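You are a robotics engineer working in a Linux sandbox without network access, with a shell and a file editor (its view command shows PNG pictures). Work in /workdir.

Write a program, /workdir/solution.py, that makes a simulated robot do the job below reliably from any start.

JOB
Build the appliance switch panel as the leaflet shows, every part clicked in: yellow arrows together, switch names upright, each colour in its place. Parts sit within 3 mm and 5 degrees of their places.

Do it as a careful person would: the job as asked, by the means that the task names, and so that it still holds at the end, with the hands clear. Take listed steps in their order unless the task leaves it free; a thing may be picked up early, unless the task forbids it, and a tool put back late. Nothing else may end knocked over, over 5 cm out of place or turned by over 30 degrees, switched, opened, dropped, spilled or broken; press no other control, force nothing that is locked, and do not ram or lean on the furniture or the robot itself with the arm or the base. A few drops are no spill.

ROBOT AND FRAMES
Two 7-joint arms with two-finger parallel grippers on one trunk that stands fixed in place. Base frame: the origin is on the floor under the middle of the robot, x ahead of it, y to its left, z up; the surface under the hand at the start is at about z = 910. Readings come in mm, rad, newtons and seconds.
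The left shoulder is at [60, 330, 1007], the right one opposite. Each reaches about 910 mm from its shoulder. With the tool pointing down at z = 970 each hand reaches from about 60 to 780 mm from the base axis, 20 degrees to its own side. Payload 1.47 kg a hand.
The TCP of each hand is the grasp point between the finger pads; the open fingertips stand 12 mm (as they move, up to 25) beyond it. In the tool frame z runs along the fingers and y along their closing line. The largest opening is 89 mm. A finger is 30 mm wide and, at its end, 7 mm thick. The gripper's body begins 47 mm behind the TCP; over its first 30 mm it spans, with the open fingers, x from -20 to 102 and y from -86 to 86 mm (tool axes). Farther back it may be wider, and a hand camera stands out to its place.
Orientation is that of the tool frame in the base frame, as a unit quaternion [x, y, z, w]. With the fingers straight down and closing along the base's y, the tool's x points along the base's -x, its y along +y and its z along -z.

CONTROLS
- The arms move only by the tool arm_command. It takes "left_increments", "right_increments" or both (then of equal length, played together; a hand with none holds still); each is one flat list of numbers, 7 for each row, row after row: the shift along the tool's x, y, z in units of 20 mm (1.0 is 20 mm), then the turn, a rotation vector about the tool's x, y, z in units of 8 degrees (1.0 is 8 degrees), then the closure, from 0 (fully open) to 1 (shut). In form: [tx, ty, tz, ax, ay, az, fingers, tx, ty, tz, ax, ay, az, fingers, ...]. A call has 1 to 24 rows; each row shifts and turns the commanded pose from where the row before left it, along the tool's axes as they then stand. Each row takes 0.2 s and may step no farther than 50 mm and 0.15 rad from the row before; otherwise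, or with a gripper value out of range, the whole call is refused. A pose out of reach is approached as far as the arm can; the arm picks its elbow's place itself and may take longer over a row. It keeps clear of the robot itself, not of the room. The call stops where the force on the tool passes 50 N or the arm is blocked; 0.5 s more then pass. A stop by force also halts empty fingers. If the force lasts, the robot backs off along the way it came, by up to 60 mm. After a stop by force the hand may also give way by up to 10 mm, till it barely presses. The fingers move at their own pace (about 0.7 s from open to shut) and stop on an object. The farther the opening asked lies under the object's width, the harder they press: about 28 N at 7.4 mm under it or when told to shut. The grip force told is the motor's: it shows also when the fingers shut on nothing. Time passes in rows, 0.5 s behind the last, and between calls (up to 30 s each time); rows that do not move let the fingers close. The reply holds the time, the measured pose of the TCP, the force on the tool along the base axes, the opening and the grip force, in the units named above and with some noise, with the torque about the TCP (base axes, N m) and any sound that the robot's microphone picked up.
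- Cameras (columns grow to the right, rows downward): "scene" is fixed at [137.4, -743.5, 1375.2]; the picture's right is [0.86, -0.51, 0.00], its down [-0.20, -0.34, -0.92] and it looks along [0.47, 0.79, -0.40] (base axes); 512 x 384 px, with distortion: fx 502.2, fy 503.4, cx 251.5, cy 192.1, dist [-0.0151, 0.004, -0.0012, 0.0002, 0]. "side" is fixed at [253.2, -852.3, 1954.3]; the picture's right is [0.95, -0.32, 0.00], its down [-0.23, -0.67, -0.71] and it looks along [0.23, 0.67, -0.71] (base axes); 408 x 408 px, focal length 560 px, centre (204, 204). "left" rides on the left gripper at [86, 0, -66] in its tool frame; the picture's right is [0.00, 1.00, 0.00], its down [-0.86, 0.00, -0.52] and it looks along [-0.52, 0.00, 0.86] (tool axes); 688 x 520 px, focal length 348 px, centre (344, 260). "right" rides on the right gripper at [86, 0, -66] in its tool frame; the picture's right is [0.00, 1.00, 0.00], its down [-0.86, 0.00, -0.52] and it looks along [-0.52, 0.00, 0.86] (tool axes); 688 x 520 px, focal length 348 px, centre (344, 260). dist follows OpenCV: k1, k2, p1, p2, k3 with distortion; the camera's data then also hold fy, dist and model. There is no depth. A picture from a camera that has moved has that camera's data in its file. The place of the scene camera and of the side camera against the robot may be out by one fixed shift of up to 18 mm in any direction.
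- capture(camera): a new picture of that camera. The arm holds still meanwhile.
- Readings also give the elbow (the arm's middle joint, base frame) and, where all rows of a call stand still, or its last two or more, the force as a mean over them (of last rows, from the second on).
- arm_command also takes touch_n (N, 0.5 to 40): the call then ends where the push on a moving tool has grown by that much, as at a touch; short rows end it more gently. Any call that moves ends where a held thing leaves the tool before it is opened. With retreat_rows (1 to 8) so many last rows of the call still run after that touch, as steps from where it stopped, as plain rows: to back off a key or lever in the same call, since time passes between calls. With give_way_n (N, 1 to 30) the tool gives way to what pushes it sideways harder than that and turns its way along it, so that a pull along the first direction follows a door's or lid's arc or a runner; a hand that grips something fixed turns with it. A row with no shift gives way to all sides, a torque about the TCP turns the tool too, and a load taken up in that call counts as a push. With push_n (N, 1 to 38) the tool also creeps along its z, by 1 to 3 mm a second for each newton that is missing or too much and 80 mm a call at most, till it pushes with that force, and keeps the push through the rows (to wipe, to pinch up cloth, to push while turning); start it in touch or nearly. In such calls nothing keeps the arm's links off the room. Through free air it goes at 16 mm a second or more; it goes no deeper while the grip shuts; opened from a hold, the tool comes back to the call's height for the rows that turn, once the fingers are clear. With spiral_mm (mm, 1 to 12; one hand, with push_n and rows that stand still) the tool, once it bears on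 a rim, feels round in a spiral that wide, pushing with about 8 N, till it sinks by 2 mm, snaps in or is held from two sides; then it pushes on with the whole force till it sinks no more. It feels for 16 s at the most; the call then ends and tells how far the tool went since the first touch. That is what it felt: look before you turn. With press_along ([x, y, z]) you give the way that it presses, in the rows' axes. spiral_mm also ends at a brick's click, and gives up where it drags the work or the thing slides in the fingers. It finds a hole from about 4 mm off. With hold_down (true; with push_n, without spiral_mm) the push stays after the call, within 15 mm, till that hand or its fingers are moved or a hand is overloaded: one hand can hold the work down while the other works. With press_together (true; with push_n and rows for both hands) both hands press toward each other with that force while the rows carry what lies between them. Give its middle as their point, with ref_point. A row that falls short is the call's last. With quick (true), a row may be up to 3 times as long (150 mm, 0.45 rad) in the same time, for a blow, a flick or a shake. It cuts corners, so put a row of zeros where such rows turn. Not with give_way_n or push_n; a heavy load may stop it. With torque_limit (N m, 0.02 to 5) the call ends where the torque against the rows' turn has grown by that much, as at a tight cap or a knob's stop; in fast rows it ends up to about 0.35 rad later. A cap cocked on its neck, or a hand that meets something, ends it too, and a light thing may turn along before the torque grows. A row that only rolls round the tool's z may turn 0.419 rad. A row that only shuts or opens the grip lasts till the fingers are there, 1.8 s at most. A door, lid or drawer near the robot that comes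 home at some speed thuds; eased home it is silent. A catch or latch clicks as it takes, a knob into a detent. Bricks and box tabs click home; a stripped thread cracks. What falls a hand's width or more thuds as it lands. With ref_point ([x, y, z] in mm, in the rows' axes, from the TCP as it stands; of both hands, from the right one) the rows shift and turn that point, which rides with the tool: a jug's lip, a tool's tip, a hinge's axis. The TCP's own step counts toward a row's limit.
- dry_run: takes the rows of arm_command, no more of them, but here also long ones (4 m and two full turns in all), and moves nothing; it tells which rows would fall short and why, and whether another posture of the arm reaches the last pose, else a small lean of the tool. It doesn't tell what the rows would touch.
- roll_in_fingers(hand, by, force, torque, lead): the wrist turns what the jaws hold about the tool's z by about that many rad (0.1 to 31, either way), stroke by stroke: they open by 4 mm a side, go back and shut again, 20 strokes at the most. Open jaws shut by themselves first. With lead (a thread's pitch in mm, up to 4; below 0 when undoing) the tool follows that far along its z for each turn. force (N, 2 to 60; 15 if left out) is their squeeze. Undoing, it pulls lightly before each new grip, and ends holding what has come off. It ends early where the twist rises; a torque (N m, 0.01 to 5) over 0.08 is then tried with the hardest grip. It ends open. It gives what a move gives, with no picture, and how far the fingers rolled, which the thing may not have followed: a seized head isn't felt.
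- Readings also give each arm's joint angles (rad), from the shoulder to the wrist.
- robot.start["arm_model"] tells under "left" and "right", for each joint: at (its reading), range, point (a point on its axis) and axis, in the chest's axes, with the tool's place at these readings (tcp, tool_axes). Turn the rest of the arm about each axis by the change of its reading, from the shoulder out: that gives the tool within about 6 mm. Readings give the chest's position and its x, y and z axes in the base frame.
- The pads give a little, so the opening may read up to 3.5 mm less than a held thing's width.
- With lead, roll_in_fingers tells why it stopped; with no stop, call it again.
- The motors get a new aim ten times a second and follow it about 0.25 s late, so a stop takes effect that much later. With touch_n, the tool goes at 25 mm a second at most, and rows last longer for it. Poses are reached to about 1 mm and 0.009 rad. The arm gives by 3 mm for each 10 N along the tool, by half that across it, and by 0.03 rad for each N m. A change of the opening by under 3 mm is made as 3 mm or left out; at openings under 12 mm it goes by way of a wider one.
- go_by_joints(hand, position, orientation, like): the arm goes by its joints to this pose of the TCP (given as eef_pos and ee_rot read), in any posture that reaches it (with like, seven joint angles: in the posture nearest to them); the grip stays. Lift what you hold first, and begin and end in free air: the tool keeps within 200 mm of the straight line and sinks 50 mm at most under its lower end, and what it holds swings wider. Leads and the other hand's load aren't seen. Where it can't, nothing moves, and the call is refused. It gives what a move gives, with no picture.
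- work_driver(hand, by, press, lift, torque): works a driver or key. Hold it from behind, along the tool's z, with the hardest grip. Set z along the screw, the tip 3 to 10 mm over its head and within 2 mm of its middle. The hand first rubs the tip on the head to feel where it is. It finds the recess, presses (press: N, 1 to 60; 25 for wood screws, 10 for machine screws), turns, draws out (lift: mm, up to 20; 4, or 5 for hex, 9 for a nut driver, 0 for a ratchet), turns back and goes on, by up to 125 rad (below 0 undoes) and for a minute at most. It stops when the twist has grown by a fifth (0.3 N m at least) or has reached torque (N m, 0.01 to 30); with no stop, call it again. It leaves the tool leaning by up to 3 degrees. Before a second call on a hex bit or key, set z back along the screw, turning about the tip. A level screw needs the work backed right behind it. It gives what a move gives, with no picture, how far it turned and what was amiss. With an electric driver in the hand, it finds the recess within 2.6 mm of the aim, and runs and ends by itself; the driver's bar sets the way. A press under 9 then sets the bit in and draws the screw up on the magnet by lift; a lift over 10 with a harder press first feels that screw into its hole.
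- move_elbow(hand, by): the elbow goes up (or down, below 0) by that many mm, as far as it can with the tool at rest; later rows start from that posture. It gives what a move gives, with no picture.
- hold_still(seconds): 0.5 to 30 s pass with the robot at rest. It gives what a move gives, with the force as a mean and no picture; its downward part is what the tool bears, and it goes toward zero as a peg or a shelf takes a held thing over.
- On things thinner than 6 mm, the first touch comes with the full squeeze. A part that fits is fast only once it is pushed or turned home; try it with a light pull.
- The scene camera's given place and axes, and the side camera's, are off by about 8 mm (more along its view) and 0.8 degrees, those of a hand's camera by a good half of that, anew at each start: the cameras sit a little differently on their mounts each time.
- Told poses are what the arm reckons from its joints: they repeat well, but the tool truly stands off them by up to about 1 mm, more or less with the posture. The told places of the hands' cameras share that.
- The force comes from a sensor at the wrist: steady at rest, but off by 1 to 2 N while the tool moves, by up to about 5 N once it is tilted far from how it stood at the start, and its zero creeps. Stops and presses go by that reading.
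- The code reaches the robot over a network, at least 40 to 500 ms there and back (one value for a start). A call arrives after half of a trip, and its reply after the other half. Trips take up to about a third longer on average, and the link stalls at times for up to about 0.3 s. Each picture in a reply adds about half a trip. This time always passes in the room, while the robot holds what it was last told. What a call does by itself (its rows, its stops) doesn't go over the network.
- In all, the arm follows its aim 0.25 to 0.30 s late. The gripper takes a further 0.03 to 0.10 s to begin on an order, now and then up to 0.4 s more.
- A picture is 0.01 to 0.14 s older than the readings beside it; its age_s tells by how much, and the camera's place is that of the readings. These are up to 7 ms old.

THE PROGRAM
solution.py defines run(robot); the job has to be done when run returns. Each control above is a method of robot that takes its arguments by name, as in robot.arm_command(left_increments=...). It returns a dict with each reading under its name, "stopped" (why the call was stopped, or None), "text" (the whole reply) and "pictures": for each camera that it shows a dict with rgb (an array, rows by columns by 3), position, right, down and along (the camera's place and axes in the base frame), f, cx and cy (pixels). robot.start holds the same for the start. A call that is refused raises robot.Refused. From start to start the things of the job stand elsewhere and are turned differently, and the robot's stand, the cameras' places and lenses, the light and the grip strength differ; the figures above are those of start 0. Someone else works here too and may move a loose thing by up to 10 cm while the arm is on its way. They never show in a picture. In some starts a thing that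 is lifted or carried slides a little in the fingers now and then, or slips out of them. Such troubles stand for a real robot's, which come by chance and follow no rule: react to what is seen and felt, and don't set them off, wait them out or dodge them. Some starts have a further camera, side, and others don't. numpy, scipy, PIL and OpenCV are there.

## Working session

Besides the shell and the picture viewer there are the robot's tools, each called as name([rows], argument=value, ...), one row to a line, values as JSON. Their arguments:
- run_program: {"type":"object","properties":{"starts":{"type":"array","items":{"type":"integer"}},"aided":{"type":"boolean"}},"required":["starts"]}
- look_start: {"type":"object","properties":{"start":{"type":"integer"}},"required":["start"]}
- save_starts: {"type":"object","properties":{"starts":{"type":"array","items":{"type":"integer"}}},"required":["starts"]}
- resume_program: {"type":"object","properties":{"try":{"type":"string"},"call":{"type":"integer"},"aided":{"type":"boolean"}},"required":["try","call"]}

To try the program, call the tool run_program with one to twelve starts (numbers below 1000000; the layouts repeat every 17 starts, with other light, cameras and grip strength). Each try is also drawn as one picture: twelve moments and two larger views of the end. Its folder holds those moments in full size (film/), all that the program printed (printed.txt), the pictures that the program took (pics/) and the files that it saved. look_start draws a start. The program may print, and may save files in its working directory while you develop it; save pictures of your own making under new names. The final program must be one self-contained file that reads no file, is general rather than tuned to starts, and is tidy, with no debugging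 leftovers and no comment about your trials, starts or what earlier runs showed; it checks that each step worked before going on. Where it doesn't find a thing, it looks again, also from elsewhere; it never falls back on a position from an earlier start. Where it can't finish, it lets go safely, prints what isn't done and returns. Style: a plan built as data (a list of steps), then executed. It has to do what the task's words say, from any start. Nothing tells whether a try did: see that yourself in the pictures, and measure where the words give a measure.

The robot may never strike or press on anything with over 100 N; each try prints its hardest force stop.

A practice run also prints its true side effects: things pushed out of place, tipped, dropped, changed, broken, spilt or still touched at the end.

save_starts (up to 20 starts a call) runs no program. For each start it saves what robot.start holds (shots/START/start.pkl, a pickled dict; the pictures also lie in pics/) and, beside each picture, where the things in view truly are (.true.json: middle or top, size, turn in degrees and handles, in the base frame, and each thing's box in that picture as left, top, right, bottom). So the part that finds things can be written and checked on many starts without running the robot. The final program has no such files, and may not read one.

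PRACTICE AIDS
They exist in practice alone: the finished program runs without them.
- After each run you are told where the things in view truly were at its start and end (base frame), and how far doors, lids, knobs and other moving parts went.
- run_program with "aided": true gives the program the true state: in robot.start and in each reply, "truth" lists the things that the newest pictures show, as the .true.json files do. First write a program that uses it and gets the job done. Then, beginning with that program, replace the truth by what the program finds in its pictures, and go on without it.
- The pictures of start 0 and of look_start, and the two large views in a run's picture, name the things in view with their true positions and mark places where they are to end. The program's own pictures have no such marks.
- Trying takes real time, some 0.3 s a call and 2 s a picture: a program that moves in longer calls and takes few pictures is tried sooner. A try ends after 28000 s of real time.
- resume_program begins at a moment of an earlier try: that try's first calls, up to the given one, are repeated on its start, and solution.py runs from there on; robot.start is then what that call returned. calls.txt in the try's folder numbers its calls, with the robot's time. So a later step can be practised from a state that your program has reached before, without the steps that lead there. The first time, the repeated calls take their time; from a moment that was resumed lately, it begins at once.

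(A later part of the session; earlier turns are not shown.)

```bash
cd /workdir; cat src/p1.py src/p2.py
```

```text
"""Builds the appliance switch panel of the leaflet.

The hand cameras survey the table, and models of the things are fitted to the pictures. Each part
is then picked up, stood upright on the table first if it lies on its side, set into its place and
pressed until it is heard to click. Lengths are in mm, and a pose is a 4 x 4 matrix.
"""
from dataclasses import dataclass, field, replace
from functools import cached_property, lru_cache
from heapq import heappop, heappush
from itertools import permutations, product

import cv2
import numpy as np
from scipy.spatial.transform import Rotation

# ---------------------------------------------------------------------------------------- poses

X, Y, Z = np.eye(3)
TABLE = 910.0


def pose(axes=np.eye(3), place=np.zeros(3)):
    axes, place = np.asarray(axes, float), np.asarray(place, float)
    result = np.zeros(np.broadcast_shapes(axes.shape[:-2], place.shape[:-1]) + (4, 4))
    result[..., :3, :3], result[..., :3, 3], result[..., 3, 3] = axes, place, 1
    return result


def shift(x=0, y=0, z=0):
    return pose(place=np.stack(np.broadcast_arrays(x, y, z), -1))


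def rotation(vector):
    vector = np.asarray(vector, float)
    return Rotation.from_rotvec(vector.reshape(-1, 3)).as_matrix().reshape(vector.shape + (3,))


def turn(axis, degrees):
    return pose(rotation(np.radians(degrees)[..., None] * axis))


def inverse(at):
    back = np.swapaxes(at[..., :3, :3], -1, -2)
    return pose(back, -(back @ at[..., :3, 3:])[..., 0])


def nudged(at, step):
    """The pose moved by step[:3] and turned about its own origin by step[3:], in base axes."""
    return pose(rotation(step[..., 3:]) @ at[..., :3, :3], at[..., :3, 3] + step[..., :3])


def difference(new, old):
    """The step that nudges the old pose into the new one."""
    spin = Rotation.from_matrix(new[:3, :3] @ old[:3, :3].T).as_rotvec()
    return np.concatenate([new[:3, 3] - old[:3, 3], spin])


def carry(at, points):
    return points @ np.swapaxes(at[..., :3, :3], -1, -2) + at[..., None, :3, 3]


def chain(*sets):
    """Every product of one pose out of each set."""
    result = np.eye(4)[None]
    for poses in sets:
        result = (result[:, None] @ np.reshape(poses, (1, -1, 4, 4))).reshape(-1, 4, 4)
    return result


def grid(*ranges):
    return np.stack(np.meshgrid(*ranges, indexing="ij"), -1).reshape(-1, len(ranges)).astype(float)


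def length(vector):
    return np.linalg.norm(vector, axis=-1)


def unit(vector):
    return vector / np.maximum(length(vector), 1e-9)[..., None]


def dot(a, b):
    return (a * b).sum(-1)


# --------------------------------------------------------------------------------------- shapes

def block(*spans):
    """Lower and upper corner of a box; a span is (from, to), or a half width about zero."""
    return np.array([sorted(span) if np.ndim(span) else (-span, span) for span in spans], float).T


def corners(blocks):
    return np.array([list(product(*one.T)) for one in blocks])


def ring(x, y, z):
    """The four edges of a level rectangle."""
    (x0, y0), (x1, y1) = block(x, y)
    points = [(x0, y0, z), (x1, y0, z), (x1, y1, z), (x0, y1, z)]
    return [(points[i - 1], points[i]) for i in range(4)]


def posts(x, y, top, bottom):
    return [((a * x, b * y, top), (a * x, b * y, bottom)) for a in (-1, 1) for b in (-1, 1)]


def blocked(starts, ends, blocks, inset=0.2):
    """Whether each straight line passes through any of the blocks."""
    way = (ends - starts)[..., None, :]
    way = np.where(np.abs(way) < 1e-9, 1e-9, way)
    near = (blocks[:, 0] + inset - starts[..., None, :]) / way
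    far = (blocks[:, 1] - inset - starts[..., None, :]) / way
    enter, leave = np.minimum(near, far).max(-1), np.maximum(near, far).min(-1)
    return ((enter < leave) & (leave > 0) & (enter < 1)).any(-1)


def sphere_points(count):
    height, around = np.linspace(-1, 1, 2 * count + 1)[1::2], np.arange(count) * 2.39996
    return np.c_[np.sqrt(1 - height ** 2)[:, None] * np.c_[np.cos(around), np.sin(around)], height]


SIGHT_LINES = sphere_points(300)


class Shape:
    """Solid blocks, the edges that show in a picture, and spots on the faces that are not wood.

    The origin is the middle of the front face, z points out of it and y toward the yellow arrow.
    The tone is 1 for a light thing and -1 for a dark one; the arrows are spots that are yellow.
    """

    def __init__(self, blocks, edges=(), spacing=1, spots=(), contrasts=(), tone=0, arrows=()):
        self.blocks, self.tone, self.arrows = np.array(blocks), tone, np.reshape(arrows, (-1, 3))
        self.corners = corners(self.blocks).reshape(-1, 3)
        self.middle = (self.corners.min(0) + self.corners.max(0)) / 2
        points, tangents = [], []
        for start, end in np.array(edges, float):
            count = max(1, round(length(end - start) / spacing))
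            points += list(start + (end - start) * (np.arange(count)[:, None] + 0.6) / (count + 0.2))
            tangents += [unit(end - start)] * count
        self.points, self.tangents = np.reshape(points, (-1, 3)), np.reshape(tangents, (-1, 3))
        self.spots = np.reshape(spots, (-1, 3)).astype(float)
        self.contrasts = np.reshape(contrasts, (-1, 2, 3)).astype(float)   # a light and a dark spot

    @cached_property
    def seen_from(self):
        """For each line of sight, which edge points, spots and contrasts face the camera."""
        def seen(points):
            return np.array([~blocked(points, points + 500 * line, self.blocks) for line in SIGHT_LINES])
        return seen(self.points), seen(self.spots), seen(self.contrasts[:, 0]) & seen(self.contrasts[:, 1])


def joined(shape, part, place):
    """A shape with a part added to it."""
    both = Shape(np.concatenate([shape.blocks, part.blocks + place]), spots=shape.spots)
    both.points, both.tangents = np.r_[shape.points, part.points + place], np.r_[shape.tangents, part.tangents]
    return both


def side_spots(x, y, z):
    """Two spots on each side face of a block, at one height."""
    return ([(a * x, b * y / 2, z) for a in (-1, 1) for b in (-1, 1)]
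            + [(a * x / 2, b * y, z) for a in (-1, 1) for b in (-1, 1)])


def plug_shape(head, body, foot, depths, marks=(), contrasts=()):
    """A head on a narrower body that tapers to a foot: a module or a fuse carrier."""
    neck, taper, end = np.negative(depths)
    edges = (ring(*head, 0) + ring(*head, neck) + posts(*head, 0, neck) + posts(*body, neck, taper)
             + ring(*body, taper) + ring(*foot, end) + list(marks))
    blocks = [block(*head, (neck, 0)), block(*body, (taper, neck)), block(*foot, (end, taper))]
    spots = side_spots(*head, neck / 2) + side_spots(*body, neck - 3) + side_spots(*body, taper + 2)
    spots += [(a * foot[0] / 2, b * foot[1] / 2, z) for a in (-1, 1) for b in (-1, 1) for z in (0, end)]
    return Shape(blocks, edges, depths[-1] / 7, spots, contrasts)


def grille_shape(half, window_x, window_y, thickness, **marks):
    """A square sheet with two windows and a bar between them: the frame or the plate."""
    (near, far), z = window_y, (-thickness, 0)
    blocks, edges = [block(window_x, near, z)], ring(half, half, 0)
    for side in (-1, 1):
        blocks += [block(window_x, (side * far, side * half), z), block((side * window_x, side * half), half, z)]
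        edges += ring(window_x, (side * near, side * far), 0)
    spots = [(x, y, 0) for x, y in grid((-55, -20, 20, 55), (-60, 0, 60))] + list(grid((-55, 55), (-30, 30), (0,)))
    return Shape(blocks, edges, 11, spots, **marks)


def box_shape():
    walls = [block((s * 70, s * 73), 73, (-45, 0)) for s in (-1, 1)]
    walls += [block(70, (s * 70, s * 73), (-45, 0)) for s in (-1, 1)]
    edges = ring(73, 73, 0) + ring(70, 70, 0) + ring(73, 73, -45) + posts(73, 73, 0, -45) + ring(100, 95, -45)
    return Shape(walls + [block(100, 95, (-85, -45))], edges, 16, grid((-64, 0, 64), (-64, 0, 64), (-5,)),
                 tone=1, arrows=np.r_[grid((-3, 3), (42, 46), (-42,)), grid((-3, 3), (80, 84), (-44.5,))])


def leaflet_shape():
    """The sheet, in its own plane, with its origin at the middle of its lower edge."""
    edges = ring(210, (0, 297), 0) + [((x, 6, 0), (x, 262, 0)) for x in (-102, 0, 102)]
    return Shape([block(210, (0, 297), (-90, 0))], edges, 25, grid(np.arange(-190, 191, 38), (6, 125), (0,)))


def board_shape():
    """The parts board with its three nests, and the rails for the frame and the plate."""
    nests = [block((-350, -320), (y - 22, y + 22), (0, 13)) for y in (40, -20, -80)]
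    rails = [block((x - 6, x + 6), (-101, 21), (0, 14)) for x in (-264, -156, 161, 269)]
    return Shape([block(360, 135, (-9, 0))] + nests + rails, ring(360, 135, 0), 40)


BOX = box_shape()
BOARD = board_shape()
LEAFLET = leaflet_shape()
FRAME = grille_shape(69, 38, (16.3, 49.7), 5, tone=-1, arrows=grid((-3, 3), (56, 59), (0,)))
PLATE = grille_shape(73, 38.7, (12.7, 53.3), 10, tone=1)
MODULE = plug_shape((12.2, 19), (12.1, 16.1), (10.4, 14.4), (10.8, 35.4, 37), contrasts=[
    *zip(side_spots(12.2, 19, -5), side_spots(12.1, 16.1, -17)),
    *zip(side_spots(10.2, 16.6, 0)[::2], side_spots(12.1, 16.1, -24)[::2]),
    *zip(side_spots(10.2, 16.6, 0)[1:4:2], side_spots(2, 4, 0)[1:4:2])])
CARRIER = plug_shape((6.2, 12.7), (5, 11), (3.5, 9.8), (10.5, 21.4, 24.8),
                     marks=[((x, -6, z), (x, 6, z)) for x in (-5.3, 5.3) for z in (-17.4, -19.2)],
                     contrasts=[((x, y, -18.3), (x, y, -14)) for x in (-5.3, 5.3) for y in (-3, -1, 1, 3)]
                     + [((x, y, 0), (x, 10.5 * np.sign(y), 0)) for x in (-1.5, 1.5) for y in (-3, 3)])


def fingertip(opening):
    """How far the fingertips stand beyond the tool's centre point."""
    return np.sqrt(55 ** 2 - (opening / 2 - 9) ** 2) - 30.04


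def finger_blocks(opening):
    inner, tip = opening / 2, fingertip(opening)
    sizes = ((15, 7, 0, 11), (15, 12.5, 11, 42), (16, 27, 36, 62))
    return np.array([block(x, (side * inner, side * (inner + thick)), (tip - back, tip - front))
                     for x, thick, front, back in sizes for side in (-1, 1)])


@dataclass(eq=False)
class Thing:
    shape: Shape
    pose: np.ndarray
    name: str = ""
    sure: bool = False   # whether the name was read from close by
    redness: float = None   # of a fuse carrier
    views: list = field(default_factory=list)   # the close pictures of it since it last moved

    @property
    def middle(self):
        return carry(self.pose, self.shape.middle[None])[0]


# --------------------------------------------------------------------------------------- seeing

RANDOM = np.random.default_rng(0)
TURNS = 8   # directions that edges are sorted into


class Camera:
    """What is learned about one hand's camera: how it sits on its mount, and how wood looks in it."""

    def __init__(self):
        self.mount = np.eye(4)
        self.wood_tint = self.wood_light = None


class View:
    """One picture, with maps of its edges and of what is not wood."""

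    def __init__(self, picture, camera, tool, opening):
        self.camera, self.tool, self.opening = camera, tool, opening
        axes = np.array([picture["right"], picture["down"], picture["along"]], float).T
        self.told = pose(Rotation.from_matrix(axes).as_matrix(), picture["position"])
        self.focal, self.centre = picture["f"], np.array([picture["cx"], picture["cy"]]) - 0.5
        self.rgb = np.asarray(picture["rgb"])

    @property
    def pose(self):
        return self.told @ self.camera.mount

    def project(self, points):
        local = carry(inverse(self.pose), points)
        return self.centre + self.focal * local[..., :2] / np.maximum(local[..., 2:], 1)

    def sample(self, values, points):
        """A map's values at points of the room; zero outside the picture and on the fingers."""
        values = self.map(values) if isinstance(values, str) else values
        pixels = np.clip(np.rint(self.project(points)), 0, np.array(values.shape[1::-1]) - 1).astype(int)
        return values[pixels[..., 1], pixels[..., 0]]

    @lru_cache(72)
    def map(self, name, *arguments):
        return getattr(self, "_" + name)(*arguments)

    def _clear(self):
        clear = np.zeros(self.rgb.shape[:2], np.uint8)
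        clear[3:-26, 3:-3] = 1
        for points in corners(finger_blocks(self.opening)):
            cv2.fillConvexPoly(clear, cv2.convexHull(self.project(carry(self.tool, points)).astype(np.int32)), 0)
        return cv2.erode(clear, np.ones((7, 7), np.uint8))

    def _shade(self):
        return np.log(cv2.GaussianBlur(self.rgb.astype(np.float32), (0, 0), 0.7) + 25)

    def _light(self):
        return (self.map("shade")[..., 1] - self.camera.wood_light) * self.map("clear")

    def _yellow(self):
        return np.clip(self.tint()[..., 1] - self.camera.wood_tint[1] - 0.2, 0, 0.5) * self.map("clear")

    def tint(self):
        """The logarithms of red over green and of green over blue."""
        logs = np.log(cv2.GaussianBlur(self.rgb.astype(np.float32), (0, 0), 1.2) + 6)
        return logs[..., :2] - logs[..., 1:]

    def _foreign(self):
        """From -1 on wood to 1 on what is greyer or redder than wood."""
        tint = self.tint() - self.camera.wood_tint
        grey = (-tint[..., 0] - tint[..., 1] - 0.27) / 0.09
        red = (tint[..., 0] - 0.6 * tint[..., 1] - 0.09) / 0.05
        return (np.clip(np.maximum(grey, red), -1, 1) * self.map("clear")).astype(np.float16)

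    def _edges(self, spread):
        """For each direction, how clear an edge runs within so many pixels, in hundredths."""
        across, down = (cv2.Sobel(self.map("shade"), -1, *order, scale=1 / 8) for order in ((1, 0), (0, 1)))
        xx, xy, yy = (cv2.GaussianBlur(np.einsum("ijk,ijk->ij", a, b), (0, 0), 0.8)
                      for a, b in ((across, across), (across, down), (down, down)))
        disc = cv2.getStructuringElement(cv2.MORPH_ELLIPSE, (spread // 2 * 2 + 1,) * 2)
        maps = []
        for angle in np.arange(TURNS) * 2 * np.pi / TURNS:
            lean = (yy - xx) * np.float32(np.cos(angle)) - 2 * xy * np.float32(np.sin(angle))
            strength = np.maximum(lean - 0.45 * (xx + yy), 0)
            strength = cv2.dilate(np.sqrt(strength / (strength + 0.006)), disc)
            strength = cv2.GaussianBlur(strength, (0, 0), max(spread / 2.5, 0.3))
            maps.append(((strength - 0.3) * 100 * self.map("clear")).astype(np.int8))
        return np.array(maps)

    def hidden(self, points, things):
        """Which points of the room are out of the picture, or behind the fingers or the things."""
        hidden = self.sample("clear", points) == 0
        for thing in things:
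            back = inverse(thing.pose)
            hidden |= blocked(carry(back, points), carry(back, self.pose[None, :3, 3]), thing.shape.blocks)
        return hidden


def learn_wood(camera, views):
    """Takes the middling tint of the warm-coloured pixels for that of wood."""
    tints = np.concatenate([view.tint()[:320:4, ::4].reshape(-1, 2) for view in views])
< truncated lines 348-400 >
..."""
    centre = pose(place=shape.middle)
    for size in np.geomspace(1, 0.4, rounds):
        steps = RANDOM.normal(size=(len(poses), tries, 6)) * np.r_[shifts, np.radians(turns)] * size
        steps[:, 0] = 0
        trials = nudged(poses[:, None] @ centre, steps) @ inverse(centre)
        scores = likeness(shape, trials.reshape(-1, 4, 4), views, spread).reshape(len(poses), tries)
        poses = trials[np.arange(len(poses)), scores.argmax(1)]
    return poses, scores.max(1)


def edge_offsets(thing, view, reach, others):
    """Seeks each edge point that shows within reach pixels across its edge.

    Gives how far off the edge lies, and how that changes with the thing's pose and the camera's.
    Points for which no edge is found get an offset that is not a number.
    """
    points = carry(thing.pose, thing.shape.points)
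    shown = ~view.hidden(points, [thing, *others]) & (points[:, 2] > TABLE - 3)
    points, tangents = points[shown], thing.shape.tangents[shown] @ thing.pose[:3, :3].T
    if not len(points):
        return np.zeros(0), np.zeros((0, 6)), np.zeros((0, 6))
    pixels = view.project(points)
    along = unit(view.project(points + 0.1 * tangents) - pixels)
    across = along[:, ::-1] * (1, -1)
    steps = np.arange(-reach - 1, reach + 1.1, 0.5)
    line = pixels[:, None] + across[:, None] * steps[:, None]
    profile = sum(cv2.remap(view.map("shade"), (line + side * along[:, None]).astype(np.float32), None,
                            cv2.INTER_LINEAR) for side in (-2, 0, 2)) / 3
    slope = length(profile[:, 2:] - profile[:, :-2])
    before, here, after = slope[:, :-2], slope[:, 1:-1], slope[:, 2:]
    steps = steps[2:-2]
    merit = (here >= after) * (here > before) * np.minimum(here, 0.2) * np.exp(-2 * (steps / reach) ** 2)
    best = np.arange(len(points)), merit.argmax(1)
    between = 0.25 * (before - after)[best] / np.minimum((before - 2 * here + after)[best], -1e-6)
    offsets = np.where(merit[best] > 0.022, steps[best[1]] + np.clip(between, -0.5, 0.5), np.nan)

    local = carry(inverse(view.pose), points)
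    in_camera = np.c_[across, -dot(across, local[:, :2]) / local[:, 2]] * view.focal / local[:, 2:]
    in_room = in_camera @ view.pose[:3, :3].T
    return (offsets, np.c_[in_room, np.cross(points - thing.pose[:3, 3], in_room)],
            -np.c_[in_camera, np.cross(local, in_camera)])


def stiffness(shifts, turns, axes=np.eye(3)):
    """The weight of a belief that a pose is right within so many mm and degrees along the axes."""
    both = np.kron(np.eye(2), axes)
    return both @ np.diag(1 / np.r_[np.ones(3) * shifts, np.radians(np.ones(3) * turns)] ** 2) @ both.T


def align(things, views, beliefs, reaches=(4, 3, 2), others=(), cameras=()):
    """Fits the poses of the things, and the mounts of the given cameras, to the edges in the views."""
    believed = [thing.pose for thing in things]
    size = 6 * (len(things) + len(cameras))
    for reach in reaches:
        offsets, slopes = [], []
        for (i, thing), view in product(enumerate(things), views):
            found, by_pose, by_mount = edge_offsets(thing, view, reach, [*others, *things[:i], *things[i + 1:]])
            slope = np.zeros((len(found), size // 6, 6))
            slope[:, i] = by_pose
            if view.camera in cameras:
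                slope[:, len(things) + cameras.index(view.camera)] = by_mount
            offsets.append(found[np.isfinite(found)])
            slopes.append(slope[np.isfinite(found)].reshape(-1, size))
        offsets, slopes = np.concatenate(offsets), np.concatenate(slopes)
        weight, pull, step = np.zeros((size, size)), np.zeros(size), np.zeros(size)
        priors = [(belief, difference(old, thing.pose)) for thing, old, belief in zip(things, believed, beliefs)]
        priors += [(stiffness(4, 0.5), difference(np.eye(4), camera.mount)) for camera in cameras]
        for i, (belief, gap) in enumerate(priors):
            weight[6 * i:6 * i + 6, 6 * i:6 * i + 6], pull[6 * i:6 * i + 6] = belief, belief @ gap
        for tolerance in np.geomspace(reach / 2, max(0.6, reach / 6), 5):
            trusted = slopes.T / (1 + ((offsets - slopes @ step) / tolerance) ** 2)
            step = np.linalg.solve(weight + trusted @ slopes, pull + trusted @ offsets)
        for thing, change in zip(things, step.reshape(-1, 6)):
            thing.pose = nudged(thing.pose, change)
        for camera, change in zip(cameras, step.reshape(-1, 6)[len(things):]):
            camera.mount = camera.mount @ nudged(np.eye(4), change)


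def agreement(thing, views, others=(), within=1.5):
    """The share of the thing's edge points in sight that lie on an edge of the pictures."""
    offsets = np.concatenate([edge_offsets(thing, view, 3, others)[0] for view in views])
    return np.sum(np.abs(offsets) < within) / max(len(offsets), 15)


def refit(thing, guesses, view, belief, others=()):
    """Fits a thing that may have shifted a little to one picture, starting from many guesses."""
    shape, before = thing.shape, thing.pose
    starts = distinct(shape, guesses, likeness(shape, guesses, [view], 5), 8, 2.5)
    trials = [Thing(shape, at) for at in (before, *starts)]
    for trial in trials:
        align([trial], [view], [belief], (4, 3, 2), others)
    poses = np.array([trial.pose for trial in trials])
    moved = np.array([length(difference(at, before) * np.repeat([0.006, 0.6], 3)) for at in poses])
    scores = [agreement(trial, [view], others) for trial in trials] + 0.5 * likeness(shape, poses, [view], 2) - moved
    thing.pose = poses[scores.argmax()]
    return agreement(thing, [view], others, 2)


def find_large(shape, views, stance, yaws, area=((330, 800), (-520, 560)), step=8, leans=0.3):
    """Finds a large thing anywhere in an area, given its height and tilt as a pose."""
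    places = grid(*(np.arange(low, high + 1, step) for low, high in area), (0,))
    rough = chain(pose(place=places), turn(Z, yaws[::5]), stance)
    cover = sum(view.sample("foreign", carry(rough, shape.spots)).astype(np.float32) for view in views)
    cover = np.clip(cover, -1, 1).mean(1).reshape(len(places), -1).max(1)
    seeds = chain(pose(place=places[np.argsort(-cover)[:max(len(places) // 12, 600)]]), turn(Z, yaws), stance)
    best = distinct(shape, seeds, likeness(shape, seeds, views, 10), 12, 20)
    best, scores = climb(shape, best, views, 5, (3, 3, 1.5 + leans / 2), (leans, leans, 2))
    return Thing(shape, best[scores.argmax()])


def face_arrow(thing, views, yaws, others=()):
    """Turns the thing's pose so that y points along its yellow arrow; False if none shows."""
    options = thing.pose @ turn(Z, yaws)
    yellow = np.zeros(len(options))
    for view, (i, option) in product(views, enumerate(options)):
        spots = carry(option, thing.shape.arrows)
        yellow[i] += np.sum(view.sample("yellow", spots) * ~view.hidden(spots, [thing, *others]))
    thing.pose = options[yellow.argmax()]
    return yellow.max() > 0.5 + 2 * np.sort(yellow)[-2]


def unexplained(view, things):
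    """The view's map of what is not wood, with the known things blanked out."""
    known = np.zeros(view.rgb.shape[:2], np.uint8)
    for thing in things:
        for points in carry(thing.pose, corners(thing.shape.blocks)):
            cv2.fillConvexPoly(known, cv2.convexHull(view.project(points).astype(np.int32)), 1)
    return view.map("foreign") * (cv2.dilate(known, np.ones((7, 7), np.uint8)) == 0).astype(np.float32)


def foreignness(views, things, places):
    """From -1 where the views agree on wood to 1 where they agree on something unknown."""
    values = np.array([view.sample(unexplained(view, things), places) for view in views])
    return values.sum(0) / (np.count_nonzero(values, 0) + 1)


def blobs(views, things, area, heights, step=3):
    """Places at which something small and unknown seems to lie, the surest first."""
    ranges = [np.arange(low - 12 * step, high + 12 * step, step) for low, high in area] + [TABLE + np.array(heights)]
    sure = foreignness(views, things, grid(*ranges)).reshape([len(r) for r in ranges])
    sure = cv2.GaussianBlur(sure, (0, 0), 1.3).max(-1)
    sure -= np.maximum(cv2.morphologyEx(sure, cv2.MORPH_OPEN, np.ones((21, 21), np.uint8)), -0.4)
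    places = grid(ranges[0][12:-12], ranges[1][12:-12], (TABLE + 12,))
    merit = cv2.GaussianBlur(sure, (0, 0), 1)[12:-12, 12:-12].ravel()
    found = []
    while merit.max() > 0.45 and len(found) < 24:
        found.append(places[merit.argmax()])
        merit[length(places - found[-1]) < 22] = 0
    return found


LEANS = np.concatenate([turn(Y, [0, -15, 15]), turn(X, [-18, 18])])
RESTS = np.concatenate([chain(turn(Z, np.arange(0, 360, 15)), LEANS, turn(Y, 90)),
                        chain(turn(Z, np.arange(0, 360, 15)), turn(X, 90)),
                        chain(turn(Z, np.arange(0, 180, 15)), turn(X, [0, 180]))])


def resting(shape, attitudes):
    """Poses in which the shape rests on the plane z = 0, with its middle over the origin."""
    poses = attitudes @ pose(place=-shape.middle)
    poses[..., 2, 3] -= carry(poses, shape.corners)[..., 2].min(-1)
    return poses


def best_views(views, point, things, count=5):
    """The nearest views that show a point and its surroundings."""
    around = point + grid((-12, 12), (-12, 12), (10,))
    clear = [view for view in views if view.hidden(around, things).sum() <= 1]
    return sorted(clear, key=lambda view: length(view.pose[:3, 3] - point))[:count]


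def credit(part, views, others):
    """The agreement of a small part with the pictures, less much if its head reaches into another thing."""
    return agreement(part, views, others) - 0.5 * (gaps(part.pose[None], part.shape.blocks[:1], others).min() < -3)


def find_small(shape, views, places, others):
    """The likeliest pose of a small part that rests at one of the places, and its score."""
    spread = int(np.clip(np.median([5 * view.focal / length(view.pose[:3, 3] - places[0]) for view in views]), 7, 11))
    seeds = chain(pose(place=places), resting(shape, RESTS))
    best = distinct(shape, seeds, likeness(shape, seeds, views, spread | 1), 30, 8)
    best, scores = climb(shape, best, views, 5, (2, 2, 2), (5, 5, 5))
    best, scores = climb(shape, distinct(shape, best, scores, 10, 4), views, 3, (1, 1, 1), (3, 3, 3))
    best = distinct(shape, best, scores, 4, 3)
    flipped = best[:2] @ pose(place=shape.middle) @ turn(X, 180) @ pose(place=-shape.middle)
    flipped = climb(shape, flipped, views, 3, (1, 1, 1), (4, 4, 4))[0]
    trials = [Thing(shape, at) for at in (*best, *flipped)]
    for trial in trials:
        align([trial], views, [stiffness(3, 8)], (3, 2, 2), others)
    scores = likeness(shape, np.array([trial.pose for trial in trials]), views, 2) / len(views)
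    scores = (scores + [credit(trial, views, others) for trial in trials]) / 2
    return trials[scores.argmax()], scores.max()


def near(place, reach=6, heights=(TABLE, TABLE + 9)):
    """Places around a place, by default on the table and on the parts board."""
    steps = np.arange(-reach, reach + 1, 6)
    return grid(place[0] + steps, place[1] + steps, heights)


def find_parts(shape, count, views, known, area):
    """Up to so many small parts of a shape, which lie on the table or on the board."""
    found, heights = [], (8, 17) if shape is CARRIER else (14, 23, 36)
    for _ in range(2):
        trials = []
        for place in blobs(views, known + found, area, heights) if len(found) < count else []:
            shown = best_views(views, place, known + found)
            if len(shown) > 1:
                trials.append(find_small(shape, shown, near(place), known + found))
        for trial, score in sorted(trials, key=lambda pair: -pair[1]):
            if score > 0.65 and len(found) < count and all(length(trial.middle - old.middle) > 17 for old in found):
                found.append(trial)
    return found


FACE = grid(np.arange(-10.5, 11, 1.5), np.arange(-17.25, 18, 1.5), (0,))


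def painted(*patches):
    """Red over green, green over blue and lightness on a module's face, against its white."""
    colours = np.zeros((len(FACE), 3))
    for x, y, colour in patches:
        colours[(np.abs(FACE[:, 0]) < x) & (y[0] < FACE[:, 1]) & (FACE[:, 1] < y[1])] = colour
    return colours


ROCKERS = {"red": (1.0, 0.1, -1.1), "blue": (-0.45, -0.45, -0.6), "black": (0, 0, -1.1)}
FACES = {colour + " switch": painted((8.2, (-14.2, 5.8), paint), (9, (7.5, 12), (0, 0, -0.3)),
                                     (4, (14, 17), (0.5, 0.6, -0.4))) for colour, paint in ROCKERS.items()}
FACES["fuse module"] = painted((5.6, (-11.5, 11.5), (0, 0, -1.1)))
CARRIER_REDS = {"black fuse carrier": 0.24, "brown fuse carrier": 0.53, "red fuse carrier": 1.24}
CARRIER_SKIN = np.concatenate([
    grid(np.linspace(-5, 5, 4), np.linspace(-10.5, 10.5, 7), (0,)), grid((-2, 2), np.linspace(-8, 8, 5), (-24.8,)),
    grid((-6.2, 6.2), np.linspace(-10.5, 10.5, 7), (-2.5, -5, -8)), grid((-5, 5), np.linspace(-9, 9, 7), (-13, -15)),
    grid(np.linspace(-4.5, 4.5, 4), (-12.7, 12.7), (-2.5, -5, -8)), grid((-3, 0, 3), (-11, 11), (-13, -16, -19))])


def read_face(module, views, others):
    """Names a module by its face and turns its pose so that y points to the lamp, if views show it."""
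    options = [(name, module.pose @ turn(Z, yaw)) for name in FACES for yaw in (0, 180)]
    misfits, weight = np.zeros(len(options)), 0
    for view in views:
        sight = view.pose[:3, 3] - module.pose[:3, 3]
        pixels = (dot(unit(sight), module.pose[:3, 2]) - 0.2) * (view.focal / length(sight)) ** 2
        if pixels > 0 and view.hidden(carry(module.pose, FACE), others).mean() < 0.1:
            colours, weight = np.dstack([view.tint(), view.map("shade")[..., 1]]), weight + pixels
            for i, (name, at) in enumerate(options):
                gaps = view.sample(colours, carry(at, FACE)) - FACES[name]
                misfits[i] += pixels * np.mean(np.abs(gaps - np.median(gaps, 0)) * (1, 1, 0.6))
    name, at = options[misfits.argmin()]
    if weight > 0.7:
        module.name, module.pose = name, at
    return weight > 2


def read_colour(carrier, views, others):
    """Measures how red a fuse carrier is where it is reddest, since glare makes it look grey."""
    spots, reds = carry(carrier.pose, CARRIER_SKIN), []
    for view in views:
        tints = view.sample(view.tint() - view.camera.wood_tint, spots[~view.hidden(spots, [carrier, *others])])
        reds += list(tints[:, 0] + 0.26)
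    if len(reds) > 30:
        carrier.redness = max(np.percentile(reds, 90), 0.1)
    return len(reds) > 30


def name_carriers(carriers, names):
    """Gives each of the carriers another of the names, so that their colours fit best on the whole."""
    def misfit(order):
        return sum(np.log(carrier.redness / CARRIER_REDS[name]) ** 2 for carrier, name in zip(carriers, order))

    for carrier, name in zip(carriers, min(permutations(names), key=misfit)):
        carrier.name = name
```

```bash
cd /workdir; sed -n 92,155p src/p2.py
```

```text
        return hidden


def learn_wood(camera, views):
    """Takes the middling tint of the warm-coloured pixels for that of wood."""
    tints = np.concatenate([view.tint()[:320:4, ::4].reshape(-1, 2) for view in views])
    warmth = tints.sum(1)
    warm = warmth > np.percentile(warmth, 75) - 0.25
    camera.wood_tint = np.median(tints[warm], 0)
    camera.wood_light = np.median(np.concatenate([view.map("shade")[:320:4, ::4, 1].ravel() for view in views])[warm])


def likeness(shape, poses, views, spread=None):
    """How well the pictures bear out each pose of a shape: by its faces, and by its edges too
    where a spread in pixels is given. One is about the most that a full view adds."""
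    total = np.zeros(len(poses))
    for view, first in product(views, range(0, len(poses), 4000)):
        at = poses[first:first + 4000]
        eye = carry(inverse(at), view.pose[None, :3, 3])[:, 0] - shape.middle
        edges, spots, contrasts = (seen[(eye @ SIGHT_LINES.T).argmax(1)] for seen in shape.seen_from)
        score = 0.5 * dot(view.sample("foreign", carry(at, shape.spots)), spots * 1.0) / len(shape.spots)
        if shape.tone:
            score += 0.5 * shape.tone * np.clip(view.sample("light", carry(at, shape.spots)), -0.5, 0.5).mean(1)
        if len(shape.contrasts):
            light, dark = (carry(at, shape.contrasts[:, i]) for i in (0, 1))
            step = np.clip((view.sample("light", light) - view.sample("light", dark)) / 0.5, -1, 1)
            score += 0.7 * dot(step, contrasts * view.sample("clear", light)) / len(shape.contrasts)
        if spread is not None:
            score += 2.5 * dot(edge_strengths(shape, at, view, spread), edges) / len(shape.points)
        total[first:first + 4000] += score
    return total


def edge_strengths(shape, poses, view, spread):
    local = (inverse(view.pose) @ poses).astype(np.float32)
    x, y, z = np.moveaxis(local[:, :3, :3] @ shape.points.T.astype(np.float32) + local[:, :3, 3:], 1, 0)
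    dx, dy, dz = np.moveaxis(local[:, :3, :3] @ shape.tangents.T.astype(np.float32), 1, 0)
    x, y = x / np.maximum(z, 1), y / np.maximum(z, 1)
    direction = np.rint(np.arctan2(dy - y * dz, dx - x * dz) * (TURNS / np.pi)).astype(int) % TURNS
    maps = view.map("edges", spread)
    column = np.clip(x * view.focal + view.centre[0] + 0.5, 0, maps.shape[2] - 1).astype(int)
    row = np.clip(y * view.focal + view.centre[1] + 0.5, 0, maps.shape[1] - 1).astype(int)
    return maps[direction, row, column] / 100


def distinct(shape, poses, scores, count, apart):
    """The best poses that differ from each other, half turns about z counting as the same."""
    marks, chosen = carry(poses, shape.corners[[0, 7]]), []
    twins = carry(poses, shape.corners[[0, 7]] * (-1, -1, 1))
    scores = scores.copy()
    while len(chosen) < count and scores.max() > -np.inf:
        chosen.append(scores.argmax())
        for other in (marks, twins):
            scores[length(other - marks[chosen[-1]]).max(1) < apart] = -np.inf
    return poses[chosen]


def climb(shape, poses, views, spread, shifts, turns, rounds=4, tries=40):
    """Improves each pose by random steps of shrinking size; gives the poses and their scores."""
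    centre = pose(place=shape.middle)
    for size in np.geomspace(1, 0.4, rounds):
        steps = RANDOM.normal(size=(len(poses), tries, 6)) * np.r_[shifts, np.radians(turns)] * size
        steps[:, 0] = 0
        trials = nudged(poses[:, None] @ centre, steps) @ inverse(centre)
```

```bash
cd /workdir; cat src/p3.py
```

```text
# ------------------------------------------------------------------------------------- reaching

JOINT_RANGES = np.array([(-3.054, 3.054), (-2.024, 2.059), (-3.054, 3.054), (-0.052, 3.159),
                         (-3.054, 3.054), (0.15, 2.75), (-3.054, 3.054)]).T
UPPER_ARM, FOREARM, HAND = np.array([(52.5, 0, 293), (-77.5, 0, 342.5), (-76, 0, 246.8)])
WIDE_OPEN = 89.0
SWIVELS = np.radians([10, -15, 35, 60])
DOWNWARD = turn(Y, 180)
LENS = pose([(0, -0.857, -0.5153), (1, 0, 0), (0, -0.5153, 0.857)], (85.6, 0, -65.5))   # in the tool's frame


def angle_about(axis, start, end):
    return np.arctan2(dot(np.cross(start, end), axis), dot(start, end))


class Arm:
    """The geometry of one arm."""

    def __init__(self, name, side):
        self.name, self.side = name, side
        self.shoulder = np.array([60.0, 330 * side, 1007])
        self.signs = np.array([-side, 1, -side, 1, -side, 1, -side])
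        self.rest = shift(280, 480 * side, 1230) @ turn(Z, 150 * side) @ DOWNWARD

    def links(self, angles):
        """The poses of the forearm and of the wrist, both at the wrist's centre, and of the tool."""
        a = [pose(rotation(angle[..., None] * axis))
             for angle, axis in zip(np.moveaxis(angles * self.signs, -1, 0), (Z, Y, Z, Y, Z, Y, Z))]
        forearm = shift(*self.shoulder) @ a[0] @ a[1] @ a[2] @ shift(*UPPER_ARM) @ a[3] @ shift(*FOREARM)
        wrist = forearm @ a[4] @ a[5]
        return forearm, wrist, wrist @ shift(*HAND) @ a[6] @ turn(Z, 180)

    def postures(self, tools):
        """Joint angles for each pose of the tool, and how strained they are: infinite if out of reach."""
        place, along, closing = (tools[:, None, :3, column] for column in (3, 2, 1))
        upper, lower = length(UPPER_ARM), length(FOREARM)
        upper_bend, lower_bend = np.arctan2(UPPER_ARM[0], UPPER_ARM[2]), np.arctan2(-FOREARM[0], FOREARM[2])
        swivel = -self.side * SWIVELS[:, None]
        aim = wrist = place - HAND[2] * along
        for _ in range(10):
            wrist = 0.3 * wrist + 0.7 * aim
            span, out = length(wrist - self.shoulder)[..., None], unit(wrist - self.shoulder)
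            level = unit(np.cross(Z, out))
            raised = np.cos(swivel) * np.cross(out, level) - np.sin(swivel) * level
            cosine = np.clip((upper ** 2 + span ** 2 - lower ** 2) / (2 * upper * span), -1, 1)
            elbow = cosine * out + np.sqrt(1 - cosine ** 2) * raised
            axis4, onward = np.cross(raised, out), unit(wrist - self.shoulder - upper * elbow)
            axis5 = np.cos(lower_bend) * onward + np.sin(lower_bend) * np.cross(axis4, onward)
            axis6 = unit(np.cross(axis5, along))
            aim = place - HAND[2] * along - HAND[0] * np.cross(axis6, along)
        axis3 = np.cos(upper_bend) * elbow - np.sin(upper_bend) * np.cross(axis4, elbow)
        axis2 = unit(np.cross(Z, axis3))
        axis2 *= np.where(dot(axis2, level + axis4) < 0, -1, 1)[..., None]
        axes = (Y, Z, axis2, axis3, axis4, axis5, axis6, along, -closing)
        angles = self.signs * np.stack([angle_about(axes[i + 1], axes[i], axes[i + 2]) for i in range(7)], -1)
        room = np.minimum(angles - JOINT_RANGES[0], JOINT_RANGES[1] - angles).min(-1)
        span = span[..., 0]
        strain = (0.3 * np.abs(SWIVELS - SWIVELS[0]) + 2 * np.maximum(0.45 - room, 0)
                  + np.maximum(span - 612, 0) / 40 + np.maximum(330 - span, 0) / 100
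                  + np.maximum(225 - wrist[..., 0], 0) / 50)
        strain[(room < 0.1) | (span > 641) | (span < 240) | (wrist[..., 0] < 190) | (length(aim - wrist) > 1)] = np.inf
        best = np.arange(len(tools)), strain.argmin(1)
        return angles[best], strain[best]


ARMS = Arm("left", 1), Arm("right", -1)
FOREARM_BLOCKS = np.array([block(58, 70, (-300, 50))])
WRIST_BLOCKS = np.array([block((-122, 52), 66, (-52, 90))])
TABLE_TOP = Thing(Shape([block(2000, 2000, (-200, 0))]), shift(z=TABLE))


def gripper_blocks(opening, closed=None):
    """The fingers with the way that they close, their linkage, the body and the camera, with a margin."""
    linkage = np.interp(opening, (0, 38, 89), (55, 70, 86))
    body = np.array([block(20, linkage, (-80, -30)), block(27, 52, (-75, -47)), block(37, 60, (-165, -75)),
                     block((20, 113), 15, (-110, -64)), block((-58, -36), 17, (-115, -78))])
    fingers = finger_blocks(opening) + [(-0.5, -1.2, 0), (0.5, 1.2, 0)]
    if closed:
        tips = finger_blocks(closed)[:2]
        fingers[:2] = np.stack([np.minimum(fingers[:2, 0], tips[:, 0]), np.maximum(fingers[:2, 1], tips[:, 1])], 1)
    return np.concatenate([fingers, body + [[-3], [3]]])


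def gaps(poses, blocks, things, most=30):
    """How far the blocks, at each of the poses, keep from each block of the things."""
    solid_poses = np.concatenate([thing.pose @ pose(place=thing.shape.blocks.mean(1)) for thing in things])
    solid_halves = np.concatenate([thing.shape.blocks[:, 1] - thing.shape.blocks.mean(1) for thing in things])
    halves, back = blocks[:, 1] - blocks.mean(1), inverse(solid_poses)
    centres = carry(back, carry(poses, blocks.mean(1)).reshape(-1, 3)).reshape(len(back), len(poses), len(blocks), 3)
    rough = length(np.maximum(np.abs(centres) - solid_halves[:, None, None], 0)) - length(halves)
    solid, at, piece = np.nonzero(rough < most)
    edges = np.swapaxes(back[solid, :3, :3] @ poses[at, :3, :3], 1, 2)
    crossed = unit(np.cross(edges[:, None], np.eye(3)[:, None])).reshape(-1, 9, 3)
    axes = np.concatenate([np.broadcast_to(np.eye(3), edges.shape), edges, crossed], 1)
    apart = (np.abs(axes @ centres[solid, at, piece, :, None]) - np.abs(axes) @ solid_halves[solid, :, None]
             - np.abs(axes @ np.swapaxes(edges, 1, 2)) @ halves[piece, :, None]).max((1, 2))
    result = np.full((len(poses), len(back)), float(most))
    np.minimum.at(result, (at, solid), apart)
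    return result


def crowding(tools, gripper, things, least=1.0):
    """A cost for how near the gripper's blocks come to the things: infinite where they would touch."""
    room = gaps(tools, gripper, things, least + 11) - least
    return np.where(room.min(1) < 0, np.inf, 0.7 * (np.exp(-np.maximum(room, 0) / 2.5) * (room < 11)).sum(1))


def arm_gap(arm, angles, things):
    forearm, wrist, _ = arm.links(angles)
    return np.minimum(gaps(forearm, FOREARM_BLOCKS, things).min(1), gaps(wrist, WRIST_BLOCKS, things).min(1))


def effort(arm, tools, lift, things):
    """A cost for the arm's reaching each pose of the tool, and the pose so much above it."""
    angles, low = arm.postures(tools)
    low[arm_gap(arm, angles, things) < 8] = np.inf
    return np.maximum(low, arm.postures(shift(z=lift) @ tools)[1])


DETOURS = (50, 0), (110, 0), (190, 0), (60, 40), (110, 70), (180, 150), (60, -40), (130, -80)   # up, back


def with_twins(postures):
    """The postures, and those that give the same shape of the arm with the shoulder turned half round."""
    twins = postures * (1, -1, 1, 1, 1, 1, 1) - np.pi * np.sign(postures) * (1, 0, 1, 0, 0, 0, 0)
    handy = (np.abs(twins[:, :3]) < JOINT_RANGES[1, :3] - 0.45).all(1) & (postures[:, 0] * postures[:, 2] < 0)
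    return np.r_[postures, twins[handy]]


def joint_route(arm, start, goal, opening, things, load, care):
    """Postures from one to another, between which the joints can go evenly without touching anything.

    The tool stays over the table, and keeps the farther from things the greater the care, from 0 to 1.
    The load is a thing whose pose is given in the tool's frame, or None.
    """
    def room(angles):
        tools = arm.links(angles)[2]
        least = np.minimum(gaps(tools, gripper_blocks(opening), things).min(1), arm_gap(arm, angles, things))
        return least if load is None else np.minimum(least, gaps(tools @ load.pose, load.shape.blocks, things).min(1))

    ends = arm.links(np.array([start, goal]))[2]
    end_room = room(np.array([start, goal]))
    end_room, nearest = np.minimum(0.7 * care * end_room, end_room), min(200, ends[:, 0, 3].min() - 20)

    def free(first, last):
        angles = np.linspace(first, last, 6 + int(np.abs(first - last).max() / 0.04))[1:-1]
        places = arm.links(angles)[2][:, :3, 3]
        wanted = np.minimum((end_room + 0.15 * care * length(places[:, None] - ends[:, :3, 3])).min(1), 24 * care)
        return places[:, 0].min() > nearest and np.abs(places[:, 1]).max() < 780 and (room(angles) >= wanted).all()

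    vias = [shift(*(up * Z + back * unit(arm.shoulder - end[:3, 3]) * (1, 1, 0))) @ end
            for end in ends for up, back in DETOURS]
    angles, strain = arm.postures(np.array(vias))
    raised = [(swing, 0, 0.4 - swing, 1.3, 0, 1.8, (start[6] + goal[6]) / 2) for swing in (-1.4, 0, 1.4)]
    goals = with_twins(goal[None])
    nodes = np.r_[[start], goals, with_twins(angles[np.isfinite(strain)]), raised]
    travel = length((nodes[:, None] - nodes) * (1, 1, 1, 1, 0.5, 0.5, 0.2)) + 0.2
    to_go = travel[:, 1:1 + len(goals)].min(1)
    queue, reached = [(0, 0, [0])], set()
    while queue:
        _, gone, route = heappop(queue)
        if route[-1] not in reached and (len(route) == 1 or free(*nodes[route[-2:]])):
            if 0 < route[-1] <= len(goals):
                return list(nodes[route])
            reached.add(route[-1])
            for node, way in enumerate(travel[route[-1]]):
                heappush(queue, (gone + way + to_go[node], gone + way, route + [node]))
    return None


def viewpoints(point, distance, things):
    """Poses of the tool from which the camera has a clear look at a point, and their sight lines."""
    slants = np.concatenate([np.eye(4)[None], chain(turn(Z, np.arange(0, 360, 30)), turn(Y, [25, 45]))])
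    lenses = chain(shift(*point), slants, DOWNWARD, turn(Z, np.arange(0, 360, 30)), turn(X, -6), shift(z=-distance))
    tools = lenses @ inverse(LENS)
    good = (tools[:, 2, 2] < -0.55) & np.isfinite(crowding(tools, gripper_blocks(WIDE_OPEN), things, 18))
    around = point + grid((-14, 14), (-14, 14), (6,))
    for thing in things:
        back = inverse(thing.pose)
        good &= blocked(carry(back, around), carry(back, lenses[:, None, :3, 3]), thing.shape.blocks).sum(1) < 2
    return tools[good], unit(lenses[good, :3, 3] - point)


# ------------------------------------------------------------------------------------- gripping

@dataclass
class Grips:
    """Ways to grip a thing across one width, as poses of the tool in the thing's frame."""
    poses: np.ndarray
    costs: np.ndarray
    width: float
    opening: float   # of the fingers as they come
    square: bool = True   # whether the jaws meet the thing's faces squarely, and so do not turn it

    @property
    def gripper(self):
        return gripper_blocks(self.opening, self.width)


def pad_on(face, tips):
    """For poses of the fingertips, the share of a face's points that the pads cover."""
    points = carry(inverse(tips), face)
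    return ((np.abs(points[..., 0]) < 14.5) & (points[..., 2] < -0.3) & (points[..., 2] > -30)).mean(1)


def side_grips(blocks, spare, across=np.eye(4), aside=0, least=50):
    """Grips on blocks from all round, closing along the y of across, the pads covering at least so many mm2.

    Those cost least that would still hold well after the thing slid toward the fingertips.
    """
    points = carry(inverse(across), corners(blocks)).reshape(-1, 3)
    (low, high), sizes = (points.min(0), points.max(0)), np.ptp(points, axis=0)
    face = grid(np.linspace(low[0], high[0], 12), (0,), np.linspace(low[2], high[2], 12))
    tips = chain(shift(*(low + high) / 2), turn(Y, np.arange(0, 360, 7.5)), turn(Z, [0, 180]),
                 pose(place=grid(np.arange(-12, 13, 6), (0,), np.arange(-2, 15, 2))))
    covered, after_slide = (pad_on(face, tips @ shift(z=-slide)) * sizes[0] * sizes[2] for slide in (0, 6))
    firm = covered > least
    poses = across @ shift(y=aside) @ tips[firm] @ shift(z=-fingertip(sizes[1]))
    return Grips(poses, 25 / covered[firm] + 45 / (after_slide[firm] + 30), sizes[1], sizes[1] + spare)


def rough_grips(part):
    """Grips with level jaws at any angle to a part's faces, for where there is no room for a square one."""
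    for yaw in range(0, 180, 15):
        grips = side_grips(part.shape.blocks, 9, inverse(part.pose) @ shift(*part.middle) @ turn(Z, yaw), least=110)
        yield replace(grips, costs=grips.costs + grips.width / 20, square=False)


def top_grips(width, depths, spare, limit=-np.inf):
    """Grips from the front with which a part can go home, the fingers reaching so deep at most.

    Behind the part's front the fingers stay beyond a limit in x, so as not to land on its neighbour.
    """
    poses, costs = [], []
    for (rank, depth), lean, flip in product(enumerate(depths), np.arange(-24, 25, 6), (0, 180)):
        slope = np.tan(np.radians(abs(lean)))
        corner = min(15, depth / max(3 * slope, 1e-6)) * np.sign(lean)
        tips = shift(corner, 0, -depth) @ turn(Y, 180 + lean) @ shift(x=15 * np.sign(lean))
        pad = carry(tips, grid(np.arange(-15, 16), (0,), np.arange(-15, 1)))
        aside = max(limit - pad[pad[:, 2] < 0.5, 0].min(), 0)
        poses.append(shift(x=aside) @ tips @ turn(Z, flip) @ shift(z=-fingertip(width)))
        costs.append(abs(lean) / 14 + 1.5 * rank)
    return Grips(np.array(poses), np.array(costs), width, width + spare)


def small_part_grips(shape):
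    """The square grips on a small part, the best sort first: on its head's ends, then across all of it."""
    head = shape.blocks[:1]
    return [side_grips(head, 14), side_grips(head, 11, aside=3), side_grips(head, 11, aside=-3),
            side_grips(shape.blocks, 16, turn(X, 90)), side_grips(shape.blocks, 14, turn(Z, 90))]


HOME_GRIPS = {FRAME: top_grips(32.6, (15, 10, 3.8), 14), PLATE: top_grips(26.2, (8.5,), 16),
              MODULE: top_grips(38, (9,), 12, -10.5), CARRIER: top_grips(26, (7.5,), 12)}
SIDE_GRIPS = {MODULE: small_part_grips(MODULE), CARRIER: small_part_grips(CARRIER)}
PICK_LIFT = 45


@dataclass
class Move:
    """One carrying of a part by one arm with one grip."""
    arm: Arm
    grips: Grips
    grip: np.ndarray
    target: np.ndarray
    cost: float


def moves(start, targets, grips, things, lift=PICK_LIFT, target_costs=0, homing=False):
    """The moves that take a part from its pose to one of the targets, the easiest first."""
    picks = start @ grips.poses
    costs = grips.costs + np.maximum(0.75 + picks[:, 2, 2], 0)
    if not homing:
        places = targets[0] @ grips.poses
        costs = costs + np.maximum(0.75 + places[:, 2, 2], 0) + np.where(places[:, 2, 2] > -0.3, np.inf, 0)
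        costs[costs < np.inf] += crowding(places[costs < np.inf], grips.gripper, [TABLE_TOP], 2)
    costs[picks[:, 2, 2] > -0.4] = np.inf
    costs[costs < np.inf] += crowding(picks[costs < np.inf], grips.gripper, things)
    order = np.argsort(costs)[:np.isfinite(costs).sum()]
    kept = order[np.unique(np.round(grips.poses[order, :3, :3], 2) + 0, axis=0, return_index=True)[1]]
    found = []
    for arm in ARMS if len(kept) else ():
        to_pick = costs[kept] + effort(arm, picks[kept], PICK_LIFT, things)
        for i in np.argsort(to_pick)[:min(np.isfinite(to_pick).sum(), 18 if homing else 8)]:
            tools = targets @ grips.poses[kept[i]]
            totals = to_pick[i] + target_costs + effort(arm, tools, lift, things)
            if not homing:
                totals += crowding(tools, grips.gripper, things, 2)
            found += [Move(arm, grips, grips.poses[kept[i]], target, total)
                      for target, total in zip(targets, totals) if total < np.inf]
    return sorted(found, key=lambda move: move.cost)
```

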